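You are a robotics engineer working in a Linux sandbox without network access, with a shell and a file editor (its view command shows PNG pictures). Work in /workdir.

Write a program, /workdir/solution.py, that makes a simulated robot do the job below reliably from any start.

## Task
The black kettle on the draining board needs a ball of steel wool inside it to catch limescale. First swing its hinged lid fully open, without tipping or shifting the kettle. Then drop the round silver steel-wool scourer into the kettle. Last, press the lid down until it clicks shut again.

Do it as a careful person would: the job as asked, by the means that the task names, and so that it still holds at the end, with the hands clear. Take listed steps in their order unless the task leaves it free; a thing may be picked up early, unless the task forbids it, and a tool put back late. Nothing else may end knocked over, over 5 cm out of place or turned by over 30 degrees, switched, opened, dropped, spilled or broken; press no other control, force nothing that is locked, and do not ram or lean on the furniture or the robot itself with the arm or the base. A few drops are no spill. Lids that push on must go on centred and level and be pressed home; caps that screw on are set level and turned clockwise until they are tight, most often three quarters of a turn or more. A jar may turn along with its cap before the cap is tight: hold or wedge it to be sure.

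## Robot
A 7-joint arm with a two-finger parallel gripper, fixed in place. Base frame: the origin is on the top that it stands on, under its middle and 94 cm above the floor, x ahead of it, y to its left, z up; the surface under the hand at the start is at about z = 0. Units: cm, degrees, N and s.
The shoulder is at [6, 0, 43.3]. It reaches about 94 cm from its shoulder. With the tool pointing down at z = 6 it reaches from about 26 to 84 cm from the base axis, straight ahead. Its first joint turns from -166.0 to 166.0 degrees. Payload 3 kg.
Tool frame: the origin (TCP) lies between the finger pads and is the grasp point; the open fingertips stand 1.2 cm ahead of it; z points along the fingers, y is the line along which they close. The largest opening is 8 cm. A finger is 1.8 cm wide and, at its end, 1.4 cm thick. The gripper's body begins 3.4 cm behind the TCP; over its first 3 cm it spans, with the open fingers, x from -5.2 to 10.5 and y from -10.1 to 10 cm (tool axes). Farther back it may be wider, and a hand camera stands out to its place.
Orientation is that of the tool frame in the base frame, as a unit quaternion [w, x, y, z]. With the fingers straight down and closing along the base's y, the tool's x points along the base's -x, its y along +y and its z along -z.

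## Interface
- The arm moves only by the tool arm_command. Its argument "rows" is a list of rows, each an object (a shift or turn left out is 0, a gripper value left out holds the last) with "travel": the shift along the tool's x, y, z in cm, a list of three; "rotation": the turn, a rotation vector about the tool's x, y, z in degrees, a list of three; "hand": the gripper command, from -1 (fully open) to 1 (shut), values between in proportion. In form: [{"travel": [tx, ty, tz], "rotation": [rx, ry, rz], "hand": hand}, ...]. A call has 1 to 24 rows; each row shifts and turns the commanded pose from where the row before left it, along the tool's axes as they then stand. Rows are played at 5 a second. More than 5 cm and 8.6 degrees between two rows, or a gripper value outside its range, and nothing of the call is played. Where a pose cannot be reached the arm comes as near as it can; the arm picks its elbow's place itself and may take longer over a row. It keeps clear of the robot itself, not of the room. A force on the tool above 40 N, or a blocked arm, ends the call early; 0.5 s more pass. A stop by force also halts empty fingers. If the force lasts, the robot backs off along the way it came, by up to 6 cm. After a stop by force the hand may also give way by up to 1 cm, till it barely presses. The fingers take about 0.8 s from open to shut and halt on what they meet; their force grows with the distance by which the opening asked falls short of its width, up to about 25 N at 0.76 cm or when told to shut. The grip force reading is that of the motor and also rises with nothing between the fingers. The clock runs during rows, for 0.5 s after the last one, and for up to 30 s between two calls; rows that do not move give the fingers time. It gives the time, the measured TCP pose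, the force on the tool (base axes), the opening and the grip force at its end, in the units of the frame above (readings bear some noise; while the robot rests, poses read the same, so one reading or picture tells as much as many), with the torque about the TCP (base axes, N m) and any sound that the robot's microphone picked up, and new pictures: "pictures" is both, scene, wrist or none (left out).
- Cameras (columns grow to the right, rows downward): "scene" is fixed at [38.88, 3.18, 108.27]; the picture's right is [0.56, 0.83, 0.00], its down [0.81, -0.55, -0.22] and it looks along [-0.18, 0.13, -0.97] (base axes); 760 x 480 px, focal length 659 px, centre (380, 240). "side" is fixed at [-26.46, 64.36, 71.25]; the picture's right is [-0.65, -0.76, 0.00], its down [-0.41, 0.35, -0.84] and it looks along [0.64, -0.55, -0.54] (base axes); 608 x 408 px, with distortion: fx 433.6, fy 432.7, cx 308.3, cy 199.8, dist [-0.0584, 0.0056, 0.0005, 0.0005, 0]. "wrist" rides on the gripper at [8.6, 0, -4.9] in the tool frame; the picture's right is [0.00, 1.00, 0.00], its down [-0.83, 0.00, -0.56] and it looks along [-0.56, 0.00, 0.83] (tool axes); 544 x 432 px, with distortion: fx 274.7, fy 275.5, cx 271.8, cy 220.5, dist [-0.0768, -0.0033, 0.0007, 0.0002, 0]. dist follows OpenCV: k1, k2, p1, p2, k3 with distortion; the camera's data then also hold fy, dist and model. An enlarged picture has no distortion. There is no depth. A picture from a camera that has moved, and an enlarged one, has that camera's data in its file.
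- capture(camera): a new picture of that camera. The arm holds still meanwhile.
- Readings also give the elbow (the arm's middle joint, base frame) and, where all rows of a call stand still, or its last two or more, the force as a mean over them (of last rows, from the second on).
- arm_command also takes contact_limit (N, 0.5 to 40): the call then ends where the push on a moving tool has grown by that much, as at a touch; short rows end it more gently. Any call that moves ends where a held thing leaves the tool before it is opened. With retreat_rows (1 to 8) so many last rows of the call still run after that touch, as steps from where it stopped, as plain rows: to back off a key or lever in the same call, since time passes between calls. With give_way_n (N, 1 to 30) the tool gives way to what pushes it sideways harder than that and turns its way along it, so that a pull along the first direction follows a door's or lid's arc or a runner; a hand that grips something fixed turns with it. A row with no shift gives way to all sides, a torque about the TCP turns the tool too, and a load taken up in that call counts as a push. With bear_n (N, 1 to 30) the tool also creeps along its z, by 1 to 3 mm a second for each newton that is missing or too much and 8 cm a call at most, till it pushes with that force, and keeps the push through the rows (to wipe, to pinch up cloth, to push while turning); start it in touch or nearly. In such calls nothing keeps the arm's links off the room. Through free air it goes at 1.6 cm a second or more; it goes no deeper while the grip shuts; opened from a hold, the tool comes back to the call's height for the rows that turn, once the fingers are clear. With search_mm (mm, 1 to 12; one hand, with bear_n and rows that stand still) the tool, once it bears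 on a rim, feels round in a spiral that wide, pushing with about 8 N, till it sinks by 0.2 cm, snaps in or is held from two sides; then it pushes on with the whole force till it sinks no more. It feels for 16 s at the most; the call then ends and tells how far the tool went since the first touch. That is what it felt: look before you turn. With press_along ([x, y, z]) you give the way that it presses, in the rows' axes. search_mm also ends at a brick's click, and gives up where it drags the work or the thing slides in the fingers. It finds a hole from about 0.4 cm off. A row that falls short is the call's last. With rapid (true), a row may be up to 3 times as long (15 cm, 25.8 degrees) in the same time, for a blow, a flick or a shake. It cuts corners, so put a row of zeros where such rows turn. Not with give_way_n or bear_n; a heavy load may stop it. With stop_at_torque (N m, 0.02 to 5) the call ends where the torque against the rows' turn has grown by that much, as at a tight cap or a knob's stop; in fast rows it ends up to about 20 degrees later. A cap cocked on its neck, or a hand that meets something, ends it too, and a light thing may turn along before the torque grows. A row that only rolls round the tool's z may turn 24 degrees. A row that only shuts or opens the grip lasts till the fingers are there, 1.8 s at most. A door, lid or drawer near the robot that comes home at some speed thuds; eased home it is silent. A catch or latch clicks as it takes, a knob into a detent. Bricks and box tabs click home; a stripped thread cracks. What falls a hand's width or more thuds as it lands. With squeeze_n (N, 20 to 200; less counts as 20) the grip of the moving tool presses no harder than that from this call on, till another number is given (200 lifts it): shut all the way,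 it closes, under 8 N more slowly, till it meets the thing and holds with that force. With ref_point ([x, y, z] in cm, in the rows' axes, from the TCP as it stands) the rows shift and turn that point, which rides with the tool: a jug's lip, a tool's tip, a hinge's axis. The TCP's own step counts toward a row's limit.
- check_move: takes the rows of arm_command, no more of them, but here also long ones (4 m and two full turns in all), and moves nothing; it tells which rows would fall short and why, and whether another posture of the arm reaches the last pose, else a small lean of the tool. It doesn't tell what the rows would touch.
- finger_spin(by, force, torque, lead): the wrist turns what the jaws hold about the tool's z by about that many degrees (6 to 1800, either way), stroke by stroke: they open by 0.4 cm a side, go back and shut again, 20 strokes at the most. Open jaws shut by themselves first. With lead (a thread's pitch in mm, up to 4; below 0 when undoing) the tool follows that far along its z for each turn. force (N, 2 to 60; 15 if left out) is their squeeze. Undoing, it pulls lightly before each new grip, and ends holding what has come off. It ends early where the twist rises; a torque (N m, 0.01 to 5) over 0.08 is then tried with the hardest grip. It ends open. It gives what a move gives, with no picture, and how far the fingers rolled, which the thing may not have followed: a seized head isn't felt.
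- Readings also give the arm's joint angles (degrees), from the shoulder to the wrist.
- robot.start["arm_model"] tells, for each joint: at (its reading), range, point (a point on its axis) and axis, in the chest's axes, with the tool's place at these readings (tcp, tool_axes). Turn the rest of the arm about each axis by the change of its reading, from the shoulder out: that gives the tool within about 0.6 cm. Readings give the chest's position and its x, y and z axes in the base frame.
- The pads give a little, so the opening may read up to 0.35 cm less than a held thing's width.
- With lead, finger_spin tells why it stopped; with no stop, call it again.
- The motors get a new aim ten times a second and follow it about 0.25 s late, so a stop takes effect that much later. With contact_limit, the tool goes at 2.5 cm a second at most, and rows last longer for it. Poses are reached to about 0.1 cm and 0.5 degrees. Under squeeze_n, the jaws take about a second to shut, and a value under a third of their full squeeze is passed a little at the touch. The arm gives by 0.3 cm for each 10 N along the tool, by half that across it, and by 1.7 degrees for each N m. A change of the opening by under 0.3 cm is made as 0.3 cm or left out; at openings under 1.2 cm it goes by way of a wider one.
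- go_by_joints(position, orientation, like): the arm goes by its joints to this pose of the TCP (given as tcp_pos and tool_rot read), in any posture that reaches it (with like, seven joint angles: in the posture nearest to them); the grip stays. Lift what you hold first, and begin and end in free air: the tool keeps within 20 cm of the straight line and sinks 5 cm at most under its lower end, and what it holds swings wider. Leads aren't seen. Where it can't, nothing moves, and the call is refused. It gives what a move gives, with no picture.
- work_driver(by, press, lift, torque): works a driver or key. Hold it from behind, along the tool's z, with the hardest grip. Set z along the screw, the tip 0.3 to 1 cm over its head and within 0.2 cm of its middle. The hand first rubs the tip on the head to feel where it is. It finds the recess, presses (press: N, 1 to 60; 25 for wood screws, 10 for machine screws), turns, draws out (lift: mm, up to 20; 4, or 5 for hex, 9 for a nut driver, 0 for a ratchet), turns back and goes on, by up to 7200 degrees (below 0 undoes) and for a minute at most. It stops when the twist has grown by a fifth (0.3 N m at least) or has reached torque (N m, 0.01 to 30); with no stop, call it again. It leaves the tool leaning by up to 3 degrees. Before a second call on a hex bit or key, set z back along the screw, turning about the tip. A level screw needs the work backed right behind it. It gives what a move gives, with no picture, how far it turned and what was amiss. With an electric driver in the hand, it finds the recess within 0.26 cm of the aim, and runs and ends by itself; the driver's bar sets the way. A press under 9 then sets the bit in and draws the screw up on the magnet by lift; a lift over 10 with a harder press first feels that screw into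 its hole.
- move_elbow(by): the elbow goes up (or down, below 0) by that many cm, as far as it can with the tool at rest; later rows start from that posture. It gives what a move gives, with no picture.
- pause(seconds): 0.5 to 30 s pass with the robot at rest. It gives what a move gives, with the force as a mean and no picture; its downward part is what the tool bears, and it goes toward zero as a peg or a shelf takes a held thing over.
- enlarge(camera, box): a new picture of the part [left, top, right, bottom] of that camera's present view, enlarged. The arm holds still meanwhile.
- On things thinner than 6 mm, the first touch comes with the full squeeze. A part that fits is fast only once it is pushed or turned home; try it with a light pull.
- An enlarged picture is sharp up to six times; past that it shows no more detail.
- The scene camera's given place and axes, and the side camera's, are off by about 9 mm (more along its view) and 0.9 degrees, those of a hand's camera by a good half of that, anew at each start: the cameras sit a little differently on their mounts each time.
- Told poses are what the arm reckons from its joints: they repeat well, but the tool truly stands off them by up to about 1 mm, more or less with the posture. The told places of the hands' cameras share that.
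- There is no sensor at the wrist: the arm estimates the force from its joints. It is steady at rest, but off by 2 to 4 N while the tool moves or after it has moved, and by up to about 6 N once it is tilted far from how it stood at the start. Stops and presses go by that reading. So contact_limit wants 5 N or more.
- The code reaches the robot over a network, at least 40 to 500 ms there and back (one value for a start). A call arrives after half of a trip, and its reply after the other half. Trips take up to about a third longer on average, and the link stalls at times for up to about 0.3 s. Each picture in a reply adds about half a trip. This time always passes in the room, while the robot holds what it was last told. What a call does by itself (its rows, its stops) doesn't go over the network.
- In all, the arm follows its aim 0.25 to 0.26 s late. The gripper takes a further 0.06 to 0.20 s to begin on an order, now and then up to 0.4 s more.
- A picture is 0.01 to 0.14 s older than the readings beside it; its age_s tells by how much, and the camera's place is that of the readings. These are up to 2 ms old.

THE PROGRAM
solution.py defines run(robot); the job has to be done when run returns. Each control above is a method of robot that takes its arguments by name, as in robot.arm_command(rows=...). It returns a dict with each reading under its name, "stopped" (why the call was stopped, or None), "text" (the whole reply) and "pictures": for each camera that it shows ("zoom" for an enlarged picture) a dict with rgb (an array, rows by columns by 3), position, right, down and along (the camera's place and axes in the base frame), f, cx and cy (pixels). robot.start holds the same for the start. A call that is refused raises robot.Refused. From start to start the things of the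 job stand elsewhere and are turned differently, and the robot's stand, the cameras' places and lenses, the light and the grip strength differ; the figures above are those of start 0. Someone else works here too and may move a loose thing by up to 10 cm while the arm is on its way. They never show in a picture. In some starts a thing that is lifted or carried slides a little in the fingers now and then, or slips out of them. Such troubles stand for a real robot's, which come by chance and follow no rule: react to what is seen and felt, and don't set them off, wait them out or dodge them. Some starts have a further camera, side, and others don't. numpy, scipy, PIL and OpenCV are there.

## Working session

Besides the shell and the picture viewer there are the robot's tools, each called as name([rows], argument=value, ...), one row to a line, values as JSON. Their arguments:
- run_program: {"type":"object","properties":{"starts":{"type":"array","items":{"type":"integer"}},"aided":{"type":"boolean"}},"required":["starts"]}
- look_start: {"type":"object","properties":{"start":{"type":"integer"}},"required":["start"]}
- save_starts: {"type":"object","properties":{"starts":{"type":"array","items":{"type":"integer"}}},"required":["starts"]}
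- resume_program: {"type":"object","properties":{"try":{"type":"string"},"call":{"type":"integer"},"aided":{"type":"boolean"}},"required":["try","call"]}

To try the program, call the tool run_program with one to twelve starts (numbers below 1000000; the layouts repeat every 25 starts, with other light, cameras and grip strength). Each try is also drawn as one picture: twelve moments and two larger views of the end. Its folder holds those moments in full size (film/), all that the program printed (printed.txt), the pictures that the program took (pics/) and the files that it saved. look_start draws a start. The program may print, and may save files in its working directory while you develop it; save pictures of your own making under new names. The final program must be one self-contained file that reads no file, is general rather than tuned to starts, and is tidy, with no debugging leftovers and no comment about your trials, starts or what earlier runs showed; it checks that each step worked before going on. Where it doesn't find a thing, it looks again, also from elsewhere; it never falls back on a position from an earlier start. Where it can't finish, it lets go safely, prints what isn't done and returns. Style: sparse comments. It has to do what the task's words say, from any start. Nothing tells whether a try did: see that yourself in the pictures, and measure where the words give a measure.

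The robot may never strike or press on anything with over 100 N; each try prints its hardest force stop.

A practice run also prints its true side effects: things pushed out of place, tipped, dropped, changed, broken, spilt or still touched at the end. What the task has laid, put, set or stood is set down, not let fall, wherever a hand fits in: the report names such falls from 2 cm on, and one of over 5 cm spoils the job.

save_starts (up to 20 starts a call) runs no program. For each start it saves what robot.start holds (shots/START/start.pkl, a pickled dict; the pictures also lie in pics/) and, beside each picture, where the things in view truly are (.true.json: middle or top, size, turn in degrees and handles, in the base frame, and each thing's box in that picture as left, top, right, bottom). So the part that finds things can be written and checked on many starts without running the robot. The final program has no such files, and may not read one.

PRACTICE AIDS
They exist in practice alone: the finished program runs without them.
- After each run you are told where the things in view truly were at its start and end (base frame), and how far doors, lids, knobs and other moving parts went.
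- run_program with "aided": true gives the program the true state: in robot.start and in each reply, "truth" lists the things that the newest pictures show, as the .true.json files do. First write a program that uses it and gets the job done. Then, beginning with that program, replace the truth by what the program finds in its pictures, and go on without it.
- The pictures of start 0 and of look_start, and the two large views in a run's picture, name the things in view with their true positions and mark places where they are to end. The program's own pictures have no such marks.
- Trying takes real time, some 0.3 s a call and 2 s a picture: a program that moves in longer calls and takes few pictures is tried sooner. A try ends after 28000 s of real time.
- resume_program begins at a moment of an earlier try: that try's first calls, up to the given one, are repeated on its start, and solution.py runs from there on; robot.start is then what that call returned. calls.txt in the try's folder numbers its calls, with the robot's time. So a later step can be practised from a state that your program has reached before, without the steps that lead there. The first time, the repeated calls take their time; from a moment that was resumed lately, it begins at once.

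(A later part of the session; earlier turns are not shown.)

```bash
cd /workdir; cat src/e_*.py src/f_*.py
```

```text
# ---------------------------------------------------------------- the kettle

BOTTLE_RADIUS, BOTTLE_HEIGHT = 4.2, 22.0
RIM_HEIGHT = 19.6
HINGE = np.array([6.15, 0.0, 19.9])
KNOB = np.array([-1.3, 0.0, 22.2])
OPEN, RESTING = 82.0, 4.0                         # the lid against its stop, and just above its catch
LID = np.array([5.85, 19.95, -4.25])               # radius, height, x of the straight front edge
BODY = np.array([[7.85, 2.0], [5.9, 19.3]])       # radius and height at the foot and under the rim
MOUTH = np.array([[5.55, 19.6]])
SPOUT = np.array([[-4.5, 3.25, 19.6], [-5.3, 2.35, 19.6], [-6.8, 1.3, 19.6], [-7.5, 0.5, 19.6]])
HANDLE = np.array([[7.05, 17.85], [9.85, 18.15], [11.7, 17.1], [12.25, 15.45], [12.6, 6.6], [11.15, 4.7], [8.35, 3.9]])
HANDLE_RADIUS = 1.1


def ring(radius, height, angles):
    """Points on a level circle, with their tangents and outward directions."""
    out = heading(np.array(angles, float))
    return radius * out + height * UP, np.cross(UP, out), out


def chain(corners, count):
    """Points and tangents along a line through the corners."""
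    shares = (np.arange(count) + 0.5)[:, None] / count
    points = np.vstack([a + shares * (b - a) for a, b in zip(corners, corners[1:])])
    return points, np.repeat(unit(np.diff(corners, axis=0)), count, axis=0)


class Kettle:
    """Its own frame has x towards the handle and the origin under the middle of the lid."""

    def __init__(self, x, y, yaw, lid=0.0):
        self.origin, self.yaw, self.lid = np.array([x, y, 0.0]), yaw, lid
        self.axes = turn(yaw * UP)

    @property
    def state(self):
        return np.array([*self.origin[:2], self.yaw, self.lid])

    def place(self, points):
        return self.origin + np.asarray(points) @ self.axes.T

    def knob(self, angle):
        return self.place(HINGE + turn([0, angle, 0]) @ (KNOB - HINGE))

    def distance(self, points):
        local = (points - self.origin) @ self.axes
        body = pillar_distance(local, np.zeros(2), np.interp(local[..., 2], [2, RIM_HEIGHT], [7.8, 6.1]), RIM_HEIGHT)
        on_lid = HINGE + (local - HINGE) @ turn([0, self.lid, 0])
        return np.minimum.reduce([
            body, box_distance(local, [0, -1.5, 2], [13.9, 1.5, 19.4]),
            box_distance(local, [-8.3, -2, 14], [0, 2, RIM_HEIGHT]),
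            pillar_distance(local, 11 * heading(-62.0), 2.2, 3.2),
            np.maximum(pillar_distance(on_lid, np.zeros(2), LID[0], 20.7),
                       np.maximum(RIM_HEIGHT - on_lid[..., 2], LID[2] - on_lid[..., 0])),
            np.linalg.norm(on_lid - KNOB, axis=-1) - 1.2])

    def cover(self):
        """Balls that stand for it where it hides other things."""
        shape = np.vstack([balls([0, 0, 3], [0, 0, 9], 6.3, 3), balls([0, 0, 12], [0, 0, 17], 5.4, 3),
                           balls([11, 0, 5], [11, 0, 17], 2.0, 6), [[-6, 0, 18, 2.0]]])
        lid = HINGE + turn([0, self.lid, 0]) @ (LID[1] * UP - HINGE)
        return self.place(np.vstack([shape[:, :3], lid])), np.r_[shape[:, 3], 4.5 if self.lid > 30 else 1.0]

    def parts(self, eye):
        """Points and outward normals of each part's edge, as seen from `eye`."""
        eye = (eye - self.origin) @ self.axes
        swing, sides = turn([0, self.lid, 0]), (-1, 1)
        reach = np.degrees(np.arccos(LID[2] / LID[0]))
        arc = ring(LID[0], LID[1], np.linspace(-reach, reach, 48))
        front = chain(arc[0][[-1, 0]], 12) + (np.tile([-1.0, 0, 0], (12, 1)),)
        lid = [np.vstack(v) for v in zip(arc, front)]
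        parts = {"lid": (HINGE + (lid[0] - HINGE) @ swing.T, lid[1] @ swing.T, lid[2] @ swing.T),
                 "foot": ring(*BODY[0], np.arange(0, 360, 10)),
                 "mouth": ring(*MOUTH[0], np.linspace(-125, 125, 30))}
        slope = (BODY[0, 0] - BODY[1, 0]) / (BODY[1, 1] - BODY[0, 1])
        spread = np.degrees(np.arccos(np.clip((BODY[0, 0] - slope * (eye[2] - BODY[0, 1])) / np.hypot(*eye[:2]), -1, 1)))
        flanks = []
        for side in sides:
            out = heading(bearing(eye) + side * spread)
            flanks.append(chain(BODY[:, :1] * out + BODY[:, 1:] * UP, 12) + (np.tile(out, (12, 1)),))
        parts["flank"] = [np.vstack(v) for v in zip(*flanks)]
        spout, along = chain(np.vstack([SPOUT, SPOUT[::-1] * [1, -1, 1]]), 3)
        parts["spout"] = spout, along, np.cross(along, UP)
        middle, along = chain(np.insert(HANDLE, 1, 0, axis=1), 4)
        across = unit(np.cross(along, middle - eye))
        offset = HANDLE_RADIUS * across
        parts["handle"] = np.vstack([middle + offset, middle - offset]), np.vstack([along] * 2), np.vstack([across, -across])
        edges = {}
        for name, (points, along, out) in parts.items():
            normals = unit(np.cross(along, points - eye))
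            normals *= np.where((normals * out).sum(1, keepdims=True) < 0, -1, 1)
            edges[name] = self.place(points), normals @ self.axes.T
        return edges

    def outline(self, view):
        """All edge points with their normals, and which of them `view` should show as dark to bright."""
        parts = self.parts(view.position)
        pixels = {name: view.project(points) for name, (points, _) in parts.items()}
        rim = view.project(self.place(np.vstack([ring(*BODY[1], np.arange(0, 360, 15))[0], [-8.2, 0, RIM_HEIGHT]])))
        lid, dark = np.zeros((2,) + view.grey.shape, np.uint8)
        tube = pixels["handle"].reshape(2, -1, 2)
        hulls = [np.vstack([pixels["foot"], rim[:-1]]), rim, pixels["lid"]]
        for hull in hulls + [tube[:, k:k + 2].reshape(4, 2) for k in range(tube.shape[1] - 1)]:
            cv2.fillConvexPoly(dark, cv2.convexHull((hull * 8).astype(np.int32)), 1, shift=3)
        cv2.fillConvexPoly(lid, cv2.convexHull((pixels["lid"] * 8).astype(np.int32)), 1, shift=3)
        shown = []
        for name, (points, normals) in parts.items():
            cover = lid if name in ("mouth", "spout") else dark
            free = sample(cover, view.project(points + 0.35 * normals)) == 0
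            if name == "mouth":
                free &= self.lid > 30
            shown.append(free)
        return *(np.vstack(v) for v in zip(*parts.values())), np.concatenate(shown)

    def points(self, view):
        return np.vstack([points for points, _ in self.parts(view.position).values()])


def match_kettle(views, kettles, half):
    """Slides each of the kettles over a square and returns those that suit the views best, the best first."""
    shifts, matches = grid(np.zeros(3), half, 0.7).reshape(-1, 1, 3), []
    for kettle in kettles:
        scores = 0
        for view in views:
            points, normals, shown = kettle.outline(view)
            strength, seen = contrast(view, points[shown] + shifts, normals[shown], 0.6)
            scores = scores + (strength - 0.35 * seen).sum(1)
        matches.append((scores.max(), Kettle(*kettle.state + np.r_[shifts[np.argmax(scores), 0, :2], 0, 0])))
    return [kettle for _, kettle in sorted(matches, key=lambda match: -match[0])]


def fit_kettle(views, kettle, mount, free_mount, free_lid, reaches=(12, 8, 5, 3, 2.5, 2.5)):
    """Fits the kettle's outline to the edges in hand camera views.

    Returns the kettle, the camera's mount and the share of the outline that lies on an edge in each view.
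    """
    start = np.r_[kettle.state, mount]
    sigma = np.r_[5, 5, 20, 10 * free_lid, np.array([0.4, 0.4, 0.6, 0.5, 0.5, 0.5]) * free_mount]
    free, values = np.flatnonzero(sigma), start.copy()
    zooms = [max(1.0, 22 / np.linalg.norm(view.position - kettle.place(RIM_HEIGHT * UP))) for view in views]
    for reach in reaches:
        found, visible = [], []
        for view, zoom in zip(views, zooms):
            points, normals, shown = Kettle(*values[:4]).outline(view.remount(values[4:]))
            edges, outward, good, seen = edges_near(view, points, normals, round(2 * reach * zoom) / 2)
            found.append((view, edges, outward / zoom, good & shown))
            visible.append(max((seen & shown).sum(), 25))

        def misses(trial):
            model = Kettle(*trial[:4])
            return [((view.remount(trial[4:]).project(model.points(view)) - edges) * outward).sum(1)[use]
                    for view, edges, outward, use in found]

        miss = np.concatenate(misses(values))
        jac = np.stack([(np.concatenate(misses(values + 0.01 * np.eye(10)[k])) - miss) / 0.01 for k in free], 1)
        step, prior = np.zeros(len(free)), 1 / sigma[free] ** 2
        for _ in range(5):
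            weights = 0.3 / (1 + ((miss + jac @ step) / (0.25 * reach)) ** 2) ** 2
            step = -np.linalg.solve(jac.T * weights @ jac + np.diag(prior),
                                    jac.T @ (weights * miss) + prior * (values - start)[free])
        values[free] += step
    shares = np.array([(abs(miss) < 1.2).sum() for miss in misses(values)]) / visible
    for view in views:
        view.remount(mount)
    return Kettle(*values[:4]), values[4:], shares

# ---------------------------------------------------------------- searching the top

SCOURER = np.array([3.6, 3.6, 1.9])
SCOURER_HEIGHT = 1.8


def summed(views, places, score, slack):
    """Adds up the views' scores of each place, each with the slack that its camera's error calls for."""
    cell = np.linalg.norm(places[0, 1] - places[0, 0])
    total = np.zeros(places.shape[:2], np.float32)
    for view in views:
        inside = sample(view.mask, view.project(places)) + sample(view.mask, view.project(places + 10 * UP)) > 0
        own = np.zeros_like(total)
        if inside.any():
            own[inside] = score(view, places[inside])
        size = 1 + 2 * int(slack * (1 if view.on_hand else 2) / cell + 0.5)
        total += 0.7 * cv2.dilate(own, np.ones((size, size), np.uint8)) + 0.3 * own
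    return total


def peaks(places, scores, apart, least, count):
    places, scores, found = places.reshape(-1, 3), scores.ravel().copy(), []
    while len(found) < count and scores.max() > least:
        found.append((places[np.argmax(scores)], float(scores.max())))
        scores[np.linalg.norm(places - found[-1][0], axis=1) < apart] = -np.inf
    return found


def dark_within(view, image, inner, outer, full):
    """How evenly outlines (place, point) are darker inside than outside: above 0 for a match."""
    inner, outer = view.project(inner), view.project(outer)
    seen = (sample(view.mask, inner) > 0.9) & (sample(view.mask, outer) > 0.9)
    darker = np.clip((sample(image, outer) - sample(image, inner)) / full, -1, 1)
    return ((darker - 0.4) * seen).mean(-1)


def kettle_score(view, places):
    out, eye = heading(np.arange(0.0, 360, 18)), view.position - places
    facing = eye @ out.T + 0.11 * eye[:, 2:] > BODY[0, 0]
    rings = np.where(facing[..., None], BODY[0, 0] * out + BODY[0, 1] * UP, LID[0] * out + LID[1] * UP)
    side = unit(np.cross(UP, eye))[:, None]
    flanks = np.concatenate([s * r * side + z * UP for s in (-1, 1) for r, z in ((7.3, 7), (6.6, 13))], 1)
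    edge = np.concatenate([rings, flanks], 1)
    out = 1.6 * unit(edge * [1, 1, 0])
    return dark_within(view, view.log, places[:, None] + edge - out, places[:, None] + edge + out, 0.6)


def scourer_match(view, centres, width=0.25, count=16):
    """The scourer is darker and more finely patterned than what lies round it."""
    sight = unit((view.position - centres) / SCOURER)
    across = unit(np.cross(sight, view.axes[0]))[:, None]
    around = heading(np.arange(0, 360, 360 / count))
    edge = (around[:, :1] * across + around[:, 1:2] * np.cross(sight[:, None], across)) * SCOURER
    image = view.log - 15 * np.minimum(view.texture, 0.1)
    return dark_within(view, image, centres[:, None] + (1 - width) * edge, centres[:, None] + (1 + width) * edge, 1.2)


def scourer_score(view, places):
    return scourer_match(view, places + SCOURER_HEIGHT * UP)


def bottle_score(view, places):
    """The washing-up liquid is violet, and darker than the top."""
    red, green, blue = np.log(blur(view.rgb.astype(np.float32), 1.2) + 20).transpose(2, 0, 1)
    tint = blue + 0.5 * red - 1.5 * green
    side = unit(np.cross(UP, view.position - places))[:, None]
    axis = places[:, None] + np.outer([2, 4.5, 7, 9.5], UP)
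    inner = view.project(np.concatenate([axis - 1.2 * side, axis + 1.2 * side], 1))
    outer = view.project(np.concatenate([axis - 5.0 * side, axis + 5.0 * side], 1))
    seen = (sample(view.mask, inner) > 0.9) & (sample(view.mask, outer) > 0.9)
    violet = np.clip((sample(tint, inner) - sample(tint, outer)) / 0.25, -0.3, 1)
    darker = np.clip((sample(view.log, outer) - sample(view.log, inner)) / 0.5, -0.3, 1)
    both = ((0.7 * violet + 0.3 * darker - 0.25) * seen).reshape(-1, 2, 4).mean(2)
    return (both.min(1) + both.mean(1)) / 2


def wire_texture(view, centre):
    """The median strength of fine pattern on the top of a scourer at `centre`."""
    pixels = view.project(centre + np.vstack([ring(radius, 1.0, np.arange(0, 360, 10))[0] for radius in (1.8, 2.3, 2.8)]))
    return float(np.median(sample(view.texture, pixels) * (sample(view.mask, pixels) > 0.9)))


def fit_scourer(views, guess, half, heights=(0.0,)):
    """The middle of the scourer near `guess`, and how well the worst of the views bears it out."""
    best = np.array(guess, float)
    for span, cell, levels, widths in ((half, 0.5, heights, (0.25,)), (0.8, 0.1, (0.0,), (0.1, 0.18, 0.28))):
        centres = np.vstack([grid(best, span, cell).reshape(-1, 3) + (best[2] + z) * UP for z in levels])
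        scores = np.mean([scourer_match(view, centres, width, 32) for view in views for width in widths], 0)
        best = centres[scores >= scores.max() - 0.02].mean(0)
    return best, min(scourer_match(view, best[None])[0] for view in views), min(wire_texture(view, best) for view in views)
```

```bash
cd /workdir; cat src/h_*.py src/i_*.py src/j_*.py
```

```text
# ---------------------------------------------------------------- obstacles and paths

LEAST_GAP = 1.2
JOINT_WEIGHTS = np.array([0.7, 0.7, 0.4, 0.7, 0.3, 0.3, 0.15])


def box_distance(points, low, high):
    out = np.abs(points - (np.add(low, high) / 2)) - np.subtract(high, low) / 2
    return np.linalg.norm(np.maximum(out, 0), axis=-1) + np.minimum(out.max(-1), 0)


def pillar_distance(points, centre, radius, top):
    side = np.linalg.norm(points[..., :2] - centre[:2], axis=-1) - radius
    above = points[..., 2] - top
    return np.hypot(np.maximum(side, 0), np.maximum(above, 0)) + np.minimum(np.maximum(side, above), 0)


class Room:
    """What the arm has to keep clear of. On its way it stays above everything that may stand on the top."""
    PLATE = ([-20.5, -13.0, 6.5], [15.2, 22.3, 10.2])
    POST = np.array([-17.0, 18.0])
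    CANOPY = 23.0

    def __init__(self):
        self.walls, self.wall, self.bottles, self.kettle = [], None, [], None
        self.fittings = 1.5                       # allowance for switches and sockets on the walls

    def free_top(self, places):
        free = box_distance(places + 8 * UP, *self.PLATE) > 2
        return free if self.wall is None else free & (places @ self.wall[0] < self.wall[1] - 2)

    def clearance(self, centres, radii, work):
        """The smallest gap between the robot's balls and anything else, for each posture.

        `work` is what the fingers are about to touch: "lid", "scourer" or None.
        """
        gap = np.minimum(box_distance(centres, *self.PLATE), pillar_distance(centres, self.POST, 2.7, 200))
        fittings = self.fittings * np.minimum(np.interp(centres[..., 2] + radii, [24, 29], [0, 1]),
                                              np.interp(centres[..., 2] - radii, [42, 50], [1, 0.3]))
        for normal, distance in self.walls:
            gap = np.minimum(gap, distance - centres @ normal - fittings)
        for bottle in self.bottles:
            gap = np.minimum(gap, pillar_distance(centres, bottle, BOTTLE_RADIUS, BOTTLE_HEIGHT))
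        if work is None:
            gap = np.minimum(gap, centres[..., 2] - self.CANOPY)
            if self.kettle and self.kettle.lid > 10:
                gap = np.minimum(gap, pillar_distance(centres, self.kettle.place(HINGE), 12, 30.5))
        else:
            gap[:, FINGERS:] = np.minimum(gap, centres[..., 2])[:, FINGERS:]
            # The kettle is known closely, so a gap to it counts double.
            first = FINGERS if work == "lid" else 0
            gap[:, first:] = np.minimum(gap, 2 * self.kettle.distance(centres) - radii + 0.5)[:, first:]
        return (gap - radii).min(1)


class Planner:
    LIMIT_MARGIN = np.array([8, 5, 8, 3, 8, 5, 9])

    def __init__(self, kinematics, room):
        self.kinematics, self.room = kinematics, room

    def polar(self, positions, axes):
        """Bearing, radius, height, wrist roll and lean: coordinates in which the arm moves evenly."""
        out = (positions - self.kinematics.shoulder) * [1, 1, 0]
        yaw, lean = yaw_and_lean(axes)
        roll = wrap(bearing(out) - yaw + 45) - 45
        return np.c_[bearing(out), np.linalg.norm(out, axis=1), positions[:, 2], roll,
                     (lean * unit(out)).sum(1), (lean * np.cross(UP, unit(out))).sum(1)]

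    def poses(self, polar):
        out = heading(polar[..., 0])
        position = self.kinematics.shoulder * [1, 1, 0] + out * polar[..., 1:2] + UP * polar[..., 2:3]
        lean = out * polar[..., 4:5] + np.cross(UP, out) * polar[..., 5:6]
        return position, tool_axes(polar[..., 0] - polar[..., 3], lean)

    def overreach(self, joints, positions):
        """Zero for postures that reach their poses and keep off the joints' limits, else by how much they don't."""
        kin = self.kinematics
        beyond = np.maximum(kin.low + self.LIMIT_MARGIN - joints, joints - kin.high + self.LIMIT_MARGIN).max(1)
        return np.maximum(beyond, 0) + 3 * np.maximum(np.linalg.norm(kin.forward(joints)[0] - positions, axis=1) - 0.2, 0)

    def postures(self, positions, axes, swivel=0.0):
        """Postures for an array of poses, and whether each is within reach.

        `swivel` is the forearm's roll: at 0 the elbow is up, else it swings to one side.
        """
        polar = self.polar(positions, axes)
        joints = np.tile([0.0, -20, 0, 145, 0, 55, 0], (len(polar), 1))
        joints[:, 0], joints[:, 6] = polar[:, 0], polar[:, 3]
        joints = self.kinematics.solve(joints, positions, axes, 10)
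        if np.any(swivel):
            for _ in range(4):
                joints[:, 4] += swivel / 4
                joints = self.kinematics.solve(joints, positions, axes, 3, held=[4])
        return joints, self.overreach(joints, positions) == 0

    def gaps(self, joints, opening, load=0.0, work=None):
        """Clearance in each posture, also from the robot itself. `load` is the radius of what the fingers hold."""
        centres, radii = self.kinematics.body(joints.reshape(-1, 7), opening)
        if load:
            centres[:, 0], radii[0] = centres[:, :FINGERS].mean(1), load
        hand = slice(FINGERS + len(HAND) + 3)
        own = pillar_distance(centres[:, hand], np.array([4.0, 0.0]), 9.0, 36)
        for k in (-1, -2):
            own = np.minimum(own, np.linalg.norm(centres[:, hand] - centres[:, k, None], axis=-1) - radii[k])
        gaps = np.minimum(self.room.clearance(centres, radii, work), (own - radii[hand]).min(1))
        return gaps.reshape(joints.shape[:-1])

    def route(self, joints, goal, opening, load=0.0):
        """Postures between which the joints can go straight to `goal`, or None."""
        def costs(a, b):
            gaps = self.gaps(np.linspace(a, b, 14, axis=1), opening, load)
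            length = np.linalg.norm((b - a) * JOINT_WEIGHTS, axis=1)
            clear = gaps.min(1) > np.minimum(LEAST_GAP, gaps[:, [0, -1]].min(1) - 0.3)
            return np.where(clear, 8 + length * (1 + np.maximum(5 - gaps, 0) ** 2).mean(1), np.inf)

        if costs(joints[None], goal[None])[0] < 10 + 2.5 * np.linalg.norm((goal - joints) * JOINT_WEIGHTS):
            return [goal]
        first, last = self.polar(*self.kinematics.forward(np.array([joints, goal]))[:2])
        for seed in range(3):
            random, count = np.random.default_rng(seed), 500
            nodes, totals, ways = joints[None], np.zeros(1), [[]]
            for share in (0.0, 0.35, 0.65, 1.0, None):
                if share is None:
                    layer = goal[None]
                else:
                    polar = first + share * (last - first) + random.normal(0, [12, 6, 6, 15, 10, 10], (count, 6))
                    polar[:, 3] = random.choice([first[3], last[3], 0, -180], count) + random.normal(0, 20, count)
                    layer, reached = self.postures(*self.poses(polar), random.normal(0, 10, count))
                    gaps = self.gaps(layer, opening, load)
                    detour = np.linalg.norm((layer - joints - share * (goal - joints)) * JOINT_WEIGHTS, axis=1)
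                    order = np.argsort(detour * random.uniform(0.3, 1, count) + 4 * np.maximum(5 - gaps, 0) ** 2)
                    layer = layer[[k for k in order if reached[k] and gaps[k] > 1.6][:12 + 8 * seed]]
                    if not len(layer):
                        continue
                through = totals + costs(np.tile(nodes, (len(layer), 1)), np.repeat(layer, len(nodes), 0)).reshape(len(layer), -1)
                ways += [ways[k] + [node] for k, node in zip(through.argmin(1), layer)]
                nodes, totals = np.vstack([nodes, layer]), np.r_[totals, through.min(1)]
            if np.isfinite(totals[-1]):
                return ways[-1]
        return None

    def viewpoints(self, joints, target, distance, slant, load=0.0, earlier=()):
        """Postures from which the hand camera sees `target`, the best first.

        Good ones look down at about `slant` from the vertical and differ from the `earlier` views.
        """
        random, count = np.random.default_rng(len(earlier)), 20000
        leans = random.uniform(0, 32, count)
        axes = tool_axes(random.uniform(0, 360, count), heading(random.uniform(0, 360, count)) * leans[:, None])
        right, down = random.uniform(-0.5, 0.5, count), random.uniform(-0.5, 0.0, count)
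        ray = unit(CAMERA_ALONG + np.outer(right, CAMERA_RIGHT) + np.outer(down, np.cross(CAMERA_ALONG, CAMERA_RIGHT)))
        sight, far = np.einsum("nij,nj->ni", axes, ray), random.uniform(1.0, 1.5, count)
        cameras = target - sight * (distance * far)[:, None]
        off = abs(np.degrees(np.arccos(-sight[:, 2])) - slant)
        keep = np.argsort(off * random.uniform(0.05, 1, count))[:1500]
        axes, cameras = axes[keep], cameras[keep]
        postures, reached = self.postures(cameras - axes @ CAMERA_AT, axes)
        gaps = self.gaps(postures, 8.0, load)
        score = (4 * np.minimum(gaps, 5) - 0.08 * abs(postures - joints).max(1)
                 - ((1 if slant else 3) * off + 30 * far + 10 * abs(right) + 0.2 * leans)[keep])
        if earlier:
            score += 0.3 * np.min([np.minimum(abs(wrap(bearing(axes[:, :, 1]) - bearing(v.axes[0]))), 70)
                                   + 4 * np.minimum(np.linalg.norm(cameras - v.position, axis=1), 12)
                                   for v in earlier], 0)
        sight_lines = np.linspace(cameras, np.broadcast_to(target, cameras.shape), 20)
        for bottle in self.room.bottles:
            score -= 40 * (pillar_distance(sight_lines, bottle, 7, BOTTLE_HEIGHT).min(0) < 0)
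        if self.room.kettle and self.room.kettle.distance(target) > 1:
            score -= 40 * (self.room.kettle.distance(sight_lines[:-2]).min(0) < 3)
        good = reached & (gaps > 2.2) & (postures[:, 1] > -58)
        return [postures[k] for k in np.argsort(-score) if good[k]][:8]

    def assess(self, positions, axes, swivel, opening, work, load, lids):
        """First posture, smallest gap, overreach and penalty of paths (path, step) that begin in free air."""
        kettle, gaps, over = self.room.kettle, [], 0
        joints = first = self.postures(positions[:, 0], axes[:, 0], swivel)[0]
        last = positions.shape[1] - 1
        for step in range(last + 1):
            if lids is not None:
                self.room.kettle = Kettle(*kettle.state[:3], lids[step])
            joints = self.kinematics.solve(joints, positions[:, step], axes[:, step], 3)
            over = np.maximum(over, self.overreach(joints, positions[:, step]))
            free = step == 0 or (step == last and lids is not None)
            gaps.append(self.gaps(joints, opening, load) if free else self.gaps(joints, opening, work=work))
        self.room.kettle = kettle
        lack = np.maximum(4.5 - np.array(gaps), 0)
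        return first, np.min(gaps, 0), over, lack.max(0) ** 2 + 0.2 * lack.mean(0)

    def best_paths(self, joints, ranges, paths_of, opening, work, load=0.0, lids=None):
        """Searches a family of paths for clear ones; returns (parameters, first posture, gap), the best first.

        `paths_of` turns parameters within `ranges` into poses and a cost. `lids` is the lid's angle at each pose.
        """
        random = np.random.default_rng(0)
        low, high = np.array(ranges + [(-85, 85)], float).T
        trials, pool = random.uniform(low, high, (2000, len(low))), []
        for spread in (0.12, 0.08, 0.05, 0.03, 0.02, 0.01, None):
            poses, costs = paths_of(*trials.T[:-1])
            positions, axes = (np.stack(np.broadcast_arrays(*part), 1) for part in zip(*poses))
            first, gaps, over, penalty = self.assess(positions, axes, trials[:, -1], opening, work, load, lids)
            costs = (costs + penalty + 10 * (over > 0) + 5 * over + 20 * np.maximum(LEAST_GAP + 0.2 - gaps, 0)
                     + (first[:, 4] / 45) ** 2 + 0.004 * abs(first - joints).max(1))
            pool = sorted(pool + list(zip(costs, trials, first, np.where(over > 0, -1, gaps))), key=lambda p: p[0])
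            leaders = []
            for entry in pool[:400]:
                if len(leaders) < 12 and all(abs((entry[1] - other[1]) / (high - low)).max() > 0.15 for other in leaders):
                    leaders.append(entry)
            if spread:
                parents = np.repeat([entry[1] for entry in leaders], 600 // len(leaders), 0)
                trials = np.clip(random.normal(parents, spread * (high - low)), low, high)
        self.leaders = leaders  # DEV
        return [(values[:-1], posture, gap) for _, values, posture, gap in leaders if gap > LEAST_GAP]


def rows_along(position, axes, path, step, swing):
    """Rows for arm_command through the poses of `path`, skipping those that lie very close."""
    rows = []
    for k, (goal, goal_axes) in enumerate(path):
        rotation = turn_of(axes.T @ goal_axes)
        size = max(np.linalg.norm(goal - position) / step, np.linalg.norm(rotation) / swing)
        if size < 0.5 and k < len(path) - 1:
            continue
        count = max(1, int(np.ceil(size)))
        for _ in range(count):
            rows.append({"travel": (axes.T @ (goal - position) / count).tolist(),
                         "rotation": (rotation / count).tolist()})
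            axes = axes @ turn(rotation / count)
        position = goal
    return rows


# ---------------------------------------------------------------- moving and looking

class Arm:
    def __init__(self, robot, room):
        self.robot, self.reading = robot, robot.start
        self.sounds = ""
        self.load = 0.0
        self.mount = np.zeros(6)
        self.kinematics = Kinematics(robot.start)
        self.planner = Planner(self.kinematics, room)

    @property
    def pose(self):
        return pose_of(self.reading)

    @property
    def joints(self):
        return np.array(self.reading["joint angles"], float)

    @property
    def opening(self):
        return self.reading["gripper_width"]

    @property
    def force(self):
        return np.array(self.reading["contact_force"], float)

    def note(self, reply):
        self.reading = reply
        self.sounds += str(reply.get("heard") or "")
        if reply["stopped"] or reply.get("heard"): print("  STOP/HEARD", reply["stopped"], reply.get("heard"), reply["tcp_pos"], reply["contact_force"], reply["gripper_width"])  # DEV
        return not reply["stopped"]

    def slide(self, path, step=2.0, swing=6.0, **options):
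        """Takes the tool through the poses in straight lines. False if something stopped it."""
        rows = rows_along(*self.pose, path, step, swing)
        return all(self.note(self.robot.arm_command(rows=rows[k:k + 24], **options)) for k in range(0, len(rows), 24))

    def set_fingers(self, opening):
        self.note(self.robot.arm_command(rows=[{"hand": float(1 - opening / 4)}]))
        return self.opening

    def travel(self, goal):
        """Goes round the obstacles to a posture. False if there is no way or the arm was stopped."""
        stops = self.planner.route(self.joints, goal, self.opening, self.load)
        if stops is None:
            print("  NO ROUTE", self.joints.round(), goal.round())  # DEV
            return False
        for stop in stops:
            hops = int(np.ceil(max(abs(stop - self.joints)[:6].max() / 60, 1)))
            for posture in np.linspace(self.joints, stop, hops + 1)[1:]:
                position, axes = (v[0] for v in self.kinematics.forward(posture[None])[:2])
                try:
                    done = self.note(self.robot.go_by_joints(
                        position=position.tolist(), like=posture.tolist(),
                        orientation=np.roll(Rotation.from_matrix(axes).as_quat(), 1).tolist()))
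                except self.robot.Refused as refusal:
                    print("  REFUSED", posture.round(), refusal)  # DEV
                    return False
                if not done or abs(self.joints - posture).max() > 6:
                    print("  TRAVEL FAILED", self.reading["text"], position, posture.round())  # DEV
                    return False
        return True

    def view_of(self, camera, picture):
        centres, radii = self.kinematics.body(self.joints[None], self.opening)
        count = FINGERS if camera == "wrist" else len(radii)
        view = View(picture, (centres[0, :count], radii[:count]), on_hand=camera == "wrist").remount(self.mount)
        if self.load:
            position, axes = self.pose
            view.hide(position + np.outer([-2, 0, 2], axes[:, 0]), np.full(3, 2.0))
        return view

    def look(self, camera="wrist"):
        reply = self.robot.capture(camera=camera)
        DEV.shot(self, camera, reply)  # DEV
        return self.view_of(camera, reply["pictures"][camera])

    def look_at(self, target, distance, slant, earlier=()):
        for posture in self.planner.viewpoints(self.joints, target, distance, slant, self.load, earlier):
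            if self.travel(posture):
                return self.look()
        return None


# ---------------------------------------------------------------- the hand's paths

KNOB_WIDTH, KNOB_TOP, KNOB_OPENING = 2.25, 22.7, 4.6
SCOURER_LOAD = 4.2


def about(axis, angle):
    return turn(np.multiply.outer(angle, np.eye(3)[axis]))


def scaled(amount, vector):
    return np.asarray(amount)[..., None] * vector


def backed(pose, distance, upward=0.0):
    """The pose drawn back along the fingers, or by the share `upward` straight up."""
    position, axes = pose
    return position + distance * (scaled(upward, UP) - scaled(1 - upward, axes[..., 2])), axes


def knob_pose(kettle, angle, twist, shut, opened):
    """The tool on the knob at a lid angle. The knob swivels between the pads as the lid swings.

    `twist` turns the fingers off the hinge's line; `shut` and `opened` pitch them against the lid at its two ends.
    """
    axes = kettle.axes @ about(1, angle) @ about(2, twist) @ about(1, shut + (opened - shut) * angle / OPEN) @ tool_axes(0.0)
    return backed((kettle.knob(angle) - 0.06 * angle / OPEN * UP, axes), 0.3)


def swing_path(kettle, angles, twist, shut, opened, upward_first, upward_last):
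    """Down to the knob, along with it through the lid's angles, and away."""
    poses = [knob_pose(kettle, angle, twist, shut, opened) for angle in angles]
    return [backed(poses[0], 7.5, upward_first), *poses, backed(poses[-1], 7.5, upward_last)]


def plan_swing(planner, joints, first, last):
    kettle, angles = planner.room.kettle, np.linspace(first, last, 5)

    def paths_of(twist, shut, opened, *upward):
        poses = swing_path(kettle, angles, twist, shut, opened, *upward)
        off_hinge = np.degrees(np.arcsin(abs(np.sin(np.radians(twist)))))
        swivel = opened * np.sign(np.cos(np.radians(twist)))
        return poses, (off_hinge / 25) ** 2 + (shut / 20) ** 2 + ((swivel + 55) / 25) ** 2

    ranges = [(-90, 270), (-55, 55), (-100, 100), (0, 1), (0, 1)]
    return planner.best_paths(joints, ranges, paths_of, KNOB_OPENING, "lid", lids=np.r_[first, angles, last])


def press_path(kettle, yaw, pitch, roll):
    """From above to where the shut fingertips stand on the knob of the shut lid."""
    axes = tool_axes(yaw) @ about(1, pitch) @ about(0, roll)
    touch = backed((kettle.place([KNOB[0], 0, KNOB_TOP]), axes), 1.2)
    return [backed(touch, 5, 1.0), touch]


def plan_press(planner, joints):
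    def paths_of(yaw, pitch, roll):
        return press_path(planner.room.kettle, yaw, pitch, roll), (pitch / 10) ** 2 + (roll / 8) ** 2

    return planner.best_paths(joints, [(-180, 180), (-25, 25), (-20, 20)], paths_of, 0.0, "lid")


def pick_path(scourer, yaw, pitch, roll, height, x, y):
    """From above everything to just over the scourer, and on till the fingers stand round it."""
    axes = tool_axes(yaw) @ about(1, pitch) @ about(0, roll)
    grasp = scourer + scaled(0.2 + 0.05 * abs(roll), UP), axes
    near = backed(grasp, 5.5)[0]
    top = near * [1, 1, 0] + np.stack([x, y, height], -1)
    return [(position, axes) for position in np.linspace(top, near, 5)] + [grasp]


def plan_pick(planner, joints, scourer):
    def paths_of(yaw, pitch, roll, height, x, y):
        costs = (pitch / 18) ** 2 + (roll / 6) ** 2 + height / 15 + (x ** 2 + y ** 2) / 100
        return pick_path(scourer, yaw, pitch, roll, height, x, y), costs

    ranges = [(-180, 180), (-45, 45), (-14, 14), (30, 38), (-12, 12), (-12, 12)]
    return planner.best_paths(joints, ranges, paths_of, 8.0, "scourer", SCOURER_LOAD)


def drop_path(kettle, yaw, pitch, roll, height):
    """From above the open lid to the place over the mouth where the fingers let go."""
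    axes = kettle.axes @ about(1, pitch) @ about(0, roll) @ tool_axes(yaw)
    top, release = kettle.place([-1.7, 0, 37]), kettle.place(scaled(height, UP) - [0.7, 0, 0])
    return [(position, axes) for position in np.linspace(top + 0 * release, release, 4)]


def plan_drop(planner, joints):
    def paths_of(yaw, pitch, roll, height):
        return drop_path(planner.room.kettle, yaw, pitch, roll, height), 0.9 * height + (pitch / 25) ** 2 + (roll / 20) ** 2

    return planner.best_paths(joints, [(-180, 180), (-35, 15), (-25, 25), (22.3, 29)], paths_of, 8.0, "scourer", SCOURER_LOAD)
```

```bash
cd /workdir; cat src/k_*.py src/l_*.py
```

```text
# ---------------------------------------------------------------- keeping track of the scene

class Sight:
    """Finds the wall, the kettle and the scourer, and keeps the room's model up to date."""
    GOOD_FIT = 0.6

    def __init__(self, arm, room):
        self.arm, self.room = arm, room
        pictures = arm.robot.start["pictures"]
        self.fixed_cameras = [camera for camera in pictures if camera != "wrist"]
        self.views = [arm.view_of(camera, picture) for camera, picture in pictures.items()]
        self.start_body = arm.kinematics.body(arm.joints[None], arm.opening)
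        self.things, self.wall_signs = [], []
        self.calibrated, self.sweeps = False, 0

    def look(self, camera="wrist"):
        self.views.append(self.arm.look(camera))
        return self.views[-1]

    def look_at(self, target, distance, slant, earlier=()):
        view = self.arm.look_at(target, distance, slant, earlier)
        if view is not None:
            self.views.append(view)
        return view

    def look_afresh(self):
        self.views = []
        for camera in self.fixed_cameras + ["wrist"]:
            self.look(camera)

    def look_elsewhere(self):
        self.sweeps += 1
        base = self.arm.kinematics.shoulder * [1, 1, 0]
        middle = np.mean(self.things + [self.start_body[0][0, 0]], 0)
        direction = bearing(middle - base) + (0, 35, -35, 70, -70, 105, -105)[self.sweeps % 7]
        self.look_at(base + 42 * heading(direction), 45, 25)
        self.look(self.fixed_cameras[0])

    def first_look(self):
        """Draws the hand in and up, which is safe before anything is known, for views that show the wall's depth."""
        position, axes = self.arm.pose
        out = (position - self.arm.kinematics.shoulder) * [1, 1, 0]
        inward = -unit(out) * np.clip(np.linalg.norm(out) - 30, 0, 8)
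        for rise in (4, 10):
            self.arm.slide([(position + inward + rise * UP, axes)], step=3)
            self.look()
        self.look(self.fixed_cameras[0])
        self.things = [place for place, _ in self.candidates(kettle_score, 1.25, 0.6)[:1]]
        self.read_walls()

    def extent(self, normal, room_for_things):
        centres, radii = self.start_body
        return max([(centres[0] @ normal + radii).max(), 21.0] + [thing @ normal + room_for_things for thing in self.things])

    def read_walls(self):
        views = [view for view in self.views if view.on_hand][-10:]
        normals = heading(room_yaw(views) + np.arange(0, 360, 90))
        self.wall_signs = [(normal, *find_wall(views, normal, self.extent(normal, 8))) for normal in normals]
        print("walls", [(round(float(bearing(n)), 1), round(d, 1), round(r)) for n, d, r in self.wall_signs])  # DEV
        normal, distance, relief = max(self.wall_signs, key=lambda sign: sign[2])
        if self.calibrated and relief > 100:
            self.room.wall = normal, distance
        self.set_limits()

    def set_limits(self):
        """Where no wall is seen, the arm stays within the span of the things and of its own first posture."""
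        clearest = max(relief for _, _, relief in self.wall_signs)
        self.room.walls = []
        for normal, distance, relief in self.wall_signs:
            if self.room.wall is None:
                seen = relief > max(15, 0.6 * clearest)
                self.room.walls.append((normal, distance if seen else self.extent(normal, 8) + 4))
            elif relief == clearest:
                self.room.walls.append((normal, distance))
            elif normal @ self.room.wall[0] > -0.5:
                self.room.walls.append((normal, self.extent(normal, 20) + 3))
        print("limits", [(round(float(bearing(n))), round(float(d), 1)) for n, d in self.room.walls])  # DEV

    def candidates(self, score, cell, least, centre=None, half=84, clear_of_kettle=False):
        places = grid(self.arm.kinematics.shoulder if centre is None else centre, half, cell)
        views, allowed = self.views[-12:], self.room.free_top(places)
        if clear_of_kettle:
            views = [view.without(*self.room.kettle.cover()) for view in views]
            allowed &= self.room.kettle.distance(places + 2 * UP) > 1.5
        return peaks(places, np.where(allowed, summed(views, places, score, 0.7), -np.inf), 7, least, 8)

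    def search(self, name, candidates, examine):
        """Examines the likeliest places, and looks round when none is left."""
        dismissed = []
        for attempt in range(10):
            places = [place for place, _ in candidates()
                      if sum(np.linalg.norm(place - other) < 5 for other in dismissed) <= attempt // 6]
            print("search", name, [p.round(1) for p in places[:3]])  # DEV
            if places:
                found = examine(places[0])
                if found is not None:
                    return found
                dismissed.append(places[0])
            if not places or attempt % 2:
                self.look_elsewhere()
        raise Failure(f"the {name} was not found")

    def find_kettle(self):
        kettle = self.search("kettle", lambda: self.candidates(kettle_score, 1.25, 0.15), self.examine_kettle)
        if self.room.wall is None:
            self.read_walls()
        for _ in range(2):
            if self.room.wall is None:
                normal = max(self.wall_signs, key=lambda sign: sign[2])[0]
                self.look_at(kettle.origin + 12 * normal + 8 * UP, 35, 45, self.views[-3:])
                self.read_walls()
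        return kettle

    def examine_kettle(self, place):
        """Fits the kettle in several close views; the first such fit also calibrates the hand camera."""
        known, views = self.room.kettle, []
        wanted = 2 if self.calibrated else 4
        self.things = [place] + self.things[1:]
        self.set_limits()
        for _ in range(wanted + 3):
            view = self.look_at(place + 17 * UP, 24, 20, views[-3:])
            if view is None:
                return None
            places = grid(place, 13, 1.0)
            near = peaks(places, summed([view], places, kettle_score, 0.0), 7, 0.0, 1)
            if not near:
                continue
            views = (views if np.linalg.norm(near[0][0] - place) < 3.5 else []) + [view]
            place = near[0][0]
            if len(views) < wanted:
                continue
            lids = (0.0,) if known is None else sorted({0.0, known.lid, OPEN})
            trials = [Kettle(*place[:2], yaw, lid) for yaw in range(0, 360, 8) for lid in lids]
            for trial in match_kettle(views[-wanted:], trials, 2.1)[:3]:
                kettle, mount, shares = fit_kettle(views[-wanted:], trial, self.arm.mount, not self.calibrated, trial.lid > 0)
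                print("kettle fit", kettle.state.round(2), mount.round(2), shares.round(2), DEV.kettle_error(kettle))  # DEV
                if shares.mean() > self.GOOD_FIT and shares.min() > 0.8 * self.GOOD_FIT:
                    self.arm.mount, self.calibrated = mount, True
                    for view in self.views:
                        view.remount(mount)
                    self.room.kettle, self.things[0] = kettle, kettle.origin
                    self.set_limits()
                    return kettle
        return None

    def kettle_in_place(self, view=None):
        """Whether the hand camera shows the kettle and its lid as they are believed to be."""
        known = self.room.kettle
        kettle, _, shares = fit_kettle([view or self.look()], known, self.arm.mount, False, known.lid > 10, (5, 3, 2.5))
        change = abs(kettle.state - known.state)
        print("in place", (kettle.state - known.state).round(2), shares.round(2), DEV.kettle_error(kettle))  # DEV
        return shares[0] > 0.45 and (change < [0.5, 0.5, 4, 4]).all()

    def find_scourer(self):
        scourer = self.search("scourer", lambda: self.candidates(scourer_score, 0.75, 0.2, clear_of_kettle=True),
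                              self.examine_scourer)
        bottles = [found for found in self.candidates(bottle_score, 1.0, 0.25, scourer, 30, clear_of_kettle=True)
                   if np.linalg.norm((found[0] - scourer)[:2]) > 6]
        print("bottles", [(p.round(1), round(s, 2)) for p, s in bottles], DEV.truth("washing-up liquid bottle"))  # DEV
        self.room.bottles = [place for place, score in bottles[:2] if score > 0.6 * bottles[0][1]]
        return scourer

    def spot_scourer(self, views, guess, half, heights=(0.0,)):
        views = [view.without(*self.room.kettle.cover()) for view in views]
        centre, match, texture = fit_scourer(views, guess, half, heights)
        print("scourer", centre.round(2), round(match, 2), round(texture, 3), DEV.truth("steel scourer"))  # DEV
        return centre if match > 0.25 and texture > 0.05 else None

    def examine_scourer(self, place):
        """Confirms the scourer from two sides, which also tells that it lies on the top and not in the sink."""
        centre, views = place + SCOURER_HEIGHT * UP, []
        for _ in range(3):
            view = self.look_at(centre, 30, 18, views)
            spot = None if view is None else self.spot_scourer([view], centre, 12)
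            if spot is None:
                return None
            views = (views if np.linalg.norm(spot - centre) < 1.5 else []) + [view]
            centre = spot
            if len(views) == 2:
                self.things = self.things[:1] + [centre]
                self.set_limits()
                return self.spot_scourer(views, centre, 1.5)
        return None

    def look_inside(self):
        """Looks down through the mouth. Returns whether the kettle stands open, and whether the scourer is in it."""
        kettle = self.room.kettle
        view = self.look_at(kettle.place([-1, 0, 10]), 32, 0)
        if view is None or not self.kettle_in_place(view):
            return False, False
        centre, match, texture = fit_scourer([view], kettle.place([0, 0, 6.5]), 2.5)
        print("inside", ((centre - kettle.origin) @ kettle.axes).round(1), round(match, 2), round(texture, 3), DEV.truth("steel scourer"))  # DEV
        return True, match > 0.1 and texture > 0.035


# ---------------------------------------------------------------- the job

class Job:
    TRIES = 4

    def __init__(self, robot):
        self.room = Room()
        self.arm = Arm(robot, self.room)
        self.planner = self.arm.planner
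        self.sight = Sight(self.arm, self.room)

    def begin(self, plan, *details):
        """Plans a move, travels to where it begins and returns its parameters, or None."""
        for self.room.fittings in (1.5, 0.2):
            for values, posture, gap in plan(self.planner, self.arm.joints, *details)[:5]:
                print("plan", values.round(1), posture.round(), round(gap, 1), self.room.fittings)  # DEV
                if self.arm.travel(posture):
                    return values
                if self.arm.load and not self.holds_scourer():
                    return None
        return None

    def holds_knob(self):
        return abs(self.arm.opening - KNOB_WIDTH) < 0.5

    def holds_scourer(self):
        return 2.0 < self.arm.opening < 7.0

    def find_kettle_again(self):
        self.sight.look_afresh()
        return self.sight.find_kettle()

    def swing_lid(self, goal):
        """Carries the lid by its knob to an angle and lets go. False if that didn't work out."""
        arm, kettle = self.arm, self.room.kettle
        arm.set_fingers(KNOB_OPENING)
        grip = self.begin(plan_swing, kettle.lid, goal)
        if grip is None:
            raise Failure("the hand has no room to swing the lid")
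        above, on_knob, *arc, away = swing_path(kettle, np.linspace(kettle.lid, goal, 21), *grip)
        arm.slide([((above[0] + on_knob[0]) / 2, above[1])], step=1.0, contact_limit=10)
        if not (self.sight.kettle_in_place() and arm.slide([on_knob], step=0.5, contact_limit=8)):
            arm.slide([above], step=1.0)
            return False
        arm.set_fingers(0)
        print("knob", arm.opening, arm.force, arm.joints.round())  # DEV
        carried = self.holds_knob()
        for k in range(0, len(arc), 5):
            carried = carried and arm.slide(arc[k:k + 5], step=0.6, swing=3) and self.holds_knob()
            print("  arc", arm.opening, arm.force, (arm.pose[0] - arc[k + 4][0]).round(2), arm.joints.round())  # DEV
        arm.set_fingers(KNOB_OPENING)
        if carried:
            self.room.kettle = Kettle(*kettle.state[:3], goal)
            arm.slide([away], step=1.0)
        else:
            self.rise()
        return carried

    def rise(self):
        """Draws the hand back and up from whatever it was at."""
        position, axes = backed(self.arm.pose, 3)
        self.arm.slide([(position, axes), (position + max(36 - position[2], 0) * UP, axes)], step=1.0)

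    def open_lid(self):
        for _ in range(self.TRIES):
            if self.swing_lid(OPEN) and self.sight.look_inside()[0]:
                return
            if self.find_kettle_again().lid > OPEN - 3:
                return
        raise Failure("the lid did not stay fully open")

    def pick_scourer(self):
        """Finds the scourer and lifts it. False if it wasn't where it had been seen or didn't come along."""
        arm = self.arm
        arm.set_fingers(8)
        scourer = self.sight.find_scourer()
        way = self.begin(plan_pick, scourer)
        if way is None:
            raise Failure("the hand has no room to reach the scourer")
        for stage in (1, 3, 4):
            path = pick_path(scourer, *way)
            reached = arm.slide([path[stage]], step=1.0, contact_limit=10)
            seen = self.sight.spot_scourer([self.sight.look()], scourer, 2.5) if reached else None
            if seen is None or np.linalg.norm(seen - scourer) > 1.2:
                arm.slide([path[0]])
                return False
            scourer = seen
        top, *_, near, grasp = pick_path(scourer, *way)
        arm.slide([near], step=0.5)
        arm.slide([grasp], step=0.5, contact_limit=8)
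        if np.linalg.norm(arm.pose[0] - grasp[0]) < 1.2:
            arm.set_fingers(0)
            print("grasp", arm.opening, arm.pose[0], arm.joints.round())  # DEV
        if self.holds_scourer():
            arm.slide([near, top], step=1.5)
        if not self.holds_scourer():
            arm.set_fingers(8)
            arm.slide([near, top] if arm.pose[0][2] < near[0][2] else [top])
            return False
        arm.load = SCOURER_LOAD
        return True

    def release_over_mouth(self):
        """Carries the scourer to the open kettle and lets go. False if it was lost on the way."""
        arm = self.arm
        for _ in range(self.TRIES):
            way = self.begin(plan_drop)
            if not self.holds_scourer():
                return False
            if way is None:
                continue
            top, *_, release = drop_path(self.room.kettle, *way)
            if self.sight.kettle_in_place():
                if arm.slide([release], step=0.6, contact_limit=8) and self.holds_scourer():
                    arm.set_fingers(8)
                    arm.slide([top], step=1.5)
                    return True
                arm.slide([top], step=1.5)
            if not self.holds_scourer():
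                return False
            if self.find_kettle_again().lid < OPEN - 10:
                raise Failure("the lid has fallen shut")
        raise Failure("the scourer could not be brought over the mouth")

    def scourer_inside(self):
        for _ in range(2):
            stands_open, inside = self.sight.look_inside()
            if stands_open:
                return inside
            if self.find_kettle_again().lid < OPEN - 10:
                self.open_lid()
        return False

    def drop_scourer(self):
        for _ in range(self.TRIES + 2):
            if self.pick_scourer():
                self.release_over_mouth()
                self.arm.load = 0.0
                self.arm.set_fingers(8)
                if self.scourer_inside():
                    return
            self.sight.look_afresh()
        raise Failure("the scourer did not get into the kettle")

    def press_lid(self):
        """Presses on the knob, a little harder at each step, until the catch clicks."""
        arm = self.arm
        arm.set_fingers(0)
        way = self.begin(plan_press)
        if way is None:
            raise Failure("the hand has no room to press the lid")
        above, (touch, axes) = press_path(self.room.kettle, *way)
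        if not self.sight.kettle_in_place():
            return False
        arm.slide([(touch + 0.9 * UP, axes)], step=0.5, contact_limit=8)
        at_rest = arm.force[2]
        for _ in range(12):
            if "click" in arm.sounds or arm.force[2] - at_rest > 30 or arm.pose[0][2] < touch[2] - 0.6:
                break
            arm.note(arm.robot.arm_command(rows=[{"travel": (-0.3 * axes[2]).tolist()}]))
            print("  press", arm.pose[0] - touch, arm.force)  # DEV
        arm.slide([above], step=0.6)
        return "click" in arm.sounds

    def close_lid(self):
        for _ in range(self.TRIES):
            self.arm.sounds = ""
            if self.room.kettle.lid < 10 or self.swing_lid(RESTING):
                if self.press_lid():
                    return
            self.find_kettle_again()
        raise Failure("the lid did not click shut")

    def withdraw(self):
        self.rise()


def run(robot):
    job = Job(robot)
    DEV.begin(robot)  # DEV
    steps = {"opening the lid": job.open_lid, "dropping the scourer in": job.drop_scourer,
             "pressing the lid shut": job.close_lid}
    try:
        job.sight.first_look()
        job.sight.find_kettle()
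        for name in list(steps):
            print("==", name, job.arm.reading["clock"])  # DEV
            steps[name]()
            del steps[name]
    except (Failure, robot.Refused) as trouble:
        print(f"Not done: {', '.join(steps)} ({trouble}).")
    finally:  # DEV
        DEV.end(job)  # DEV
    job.withdraw()
```

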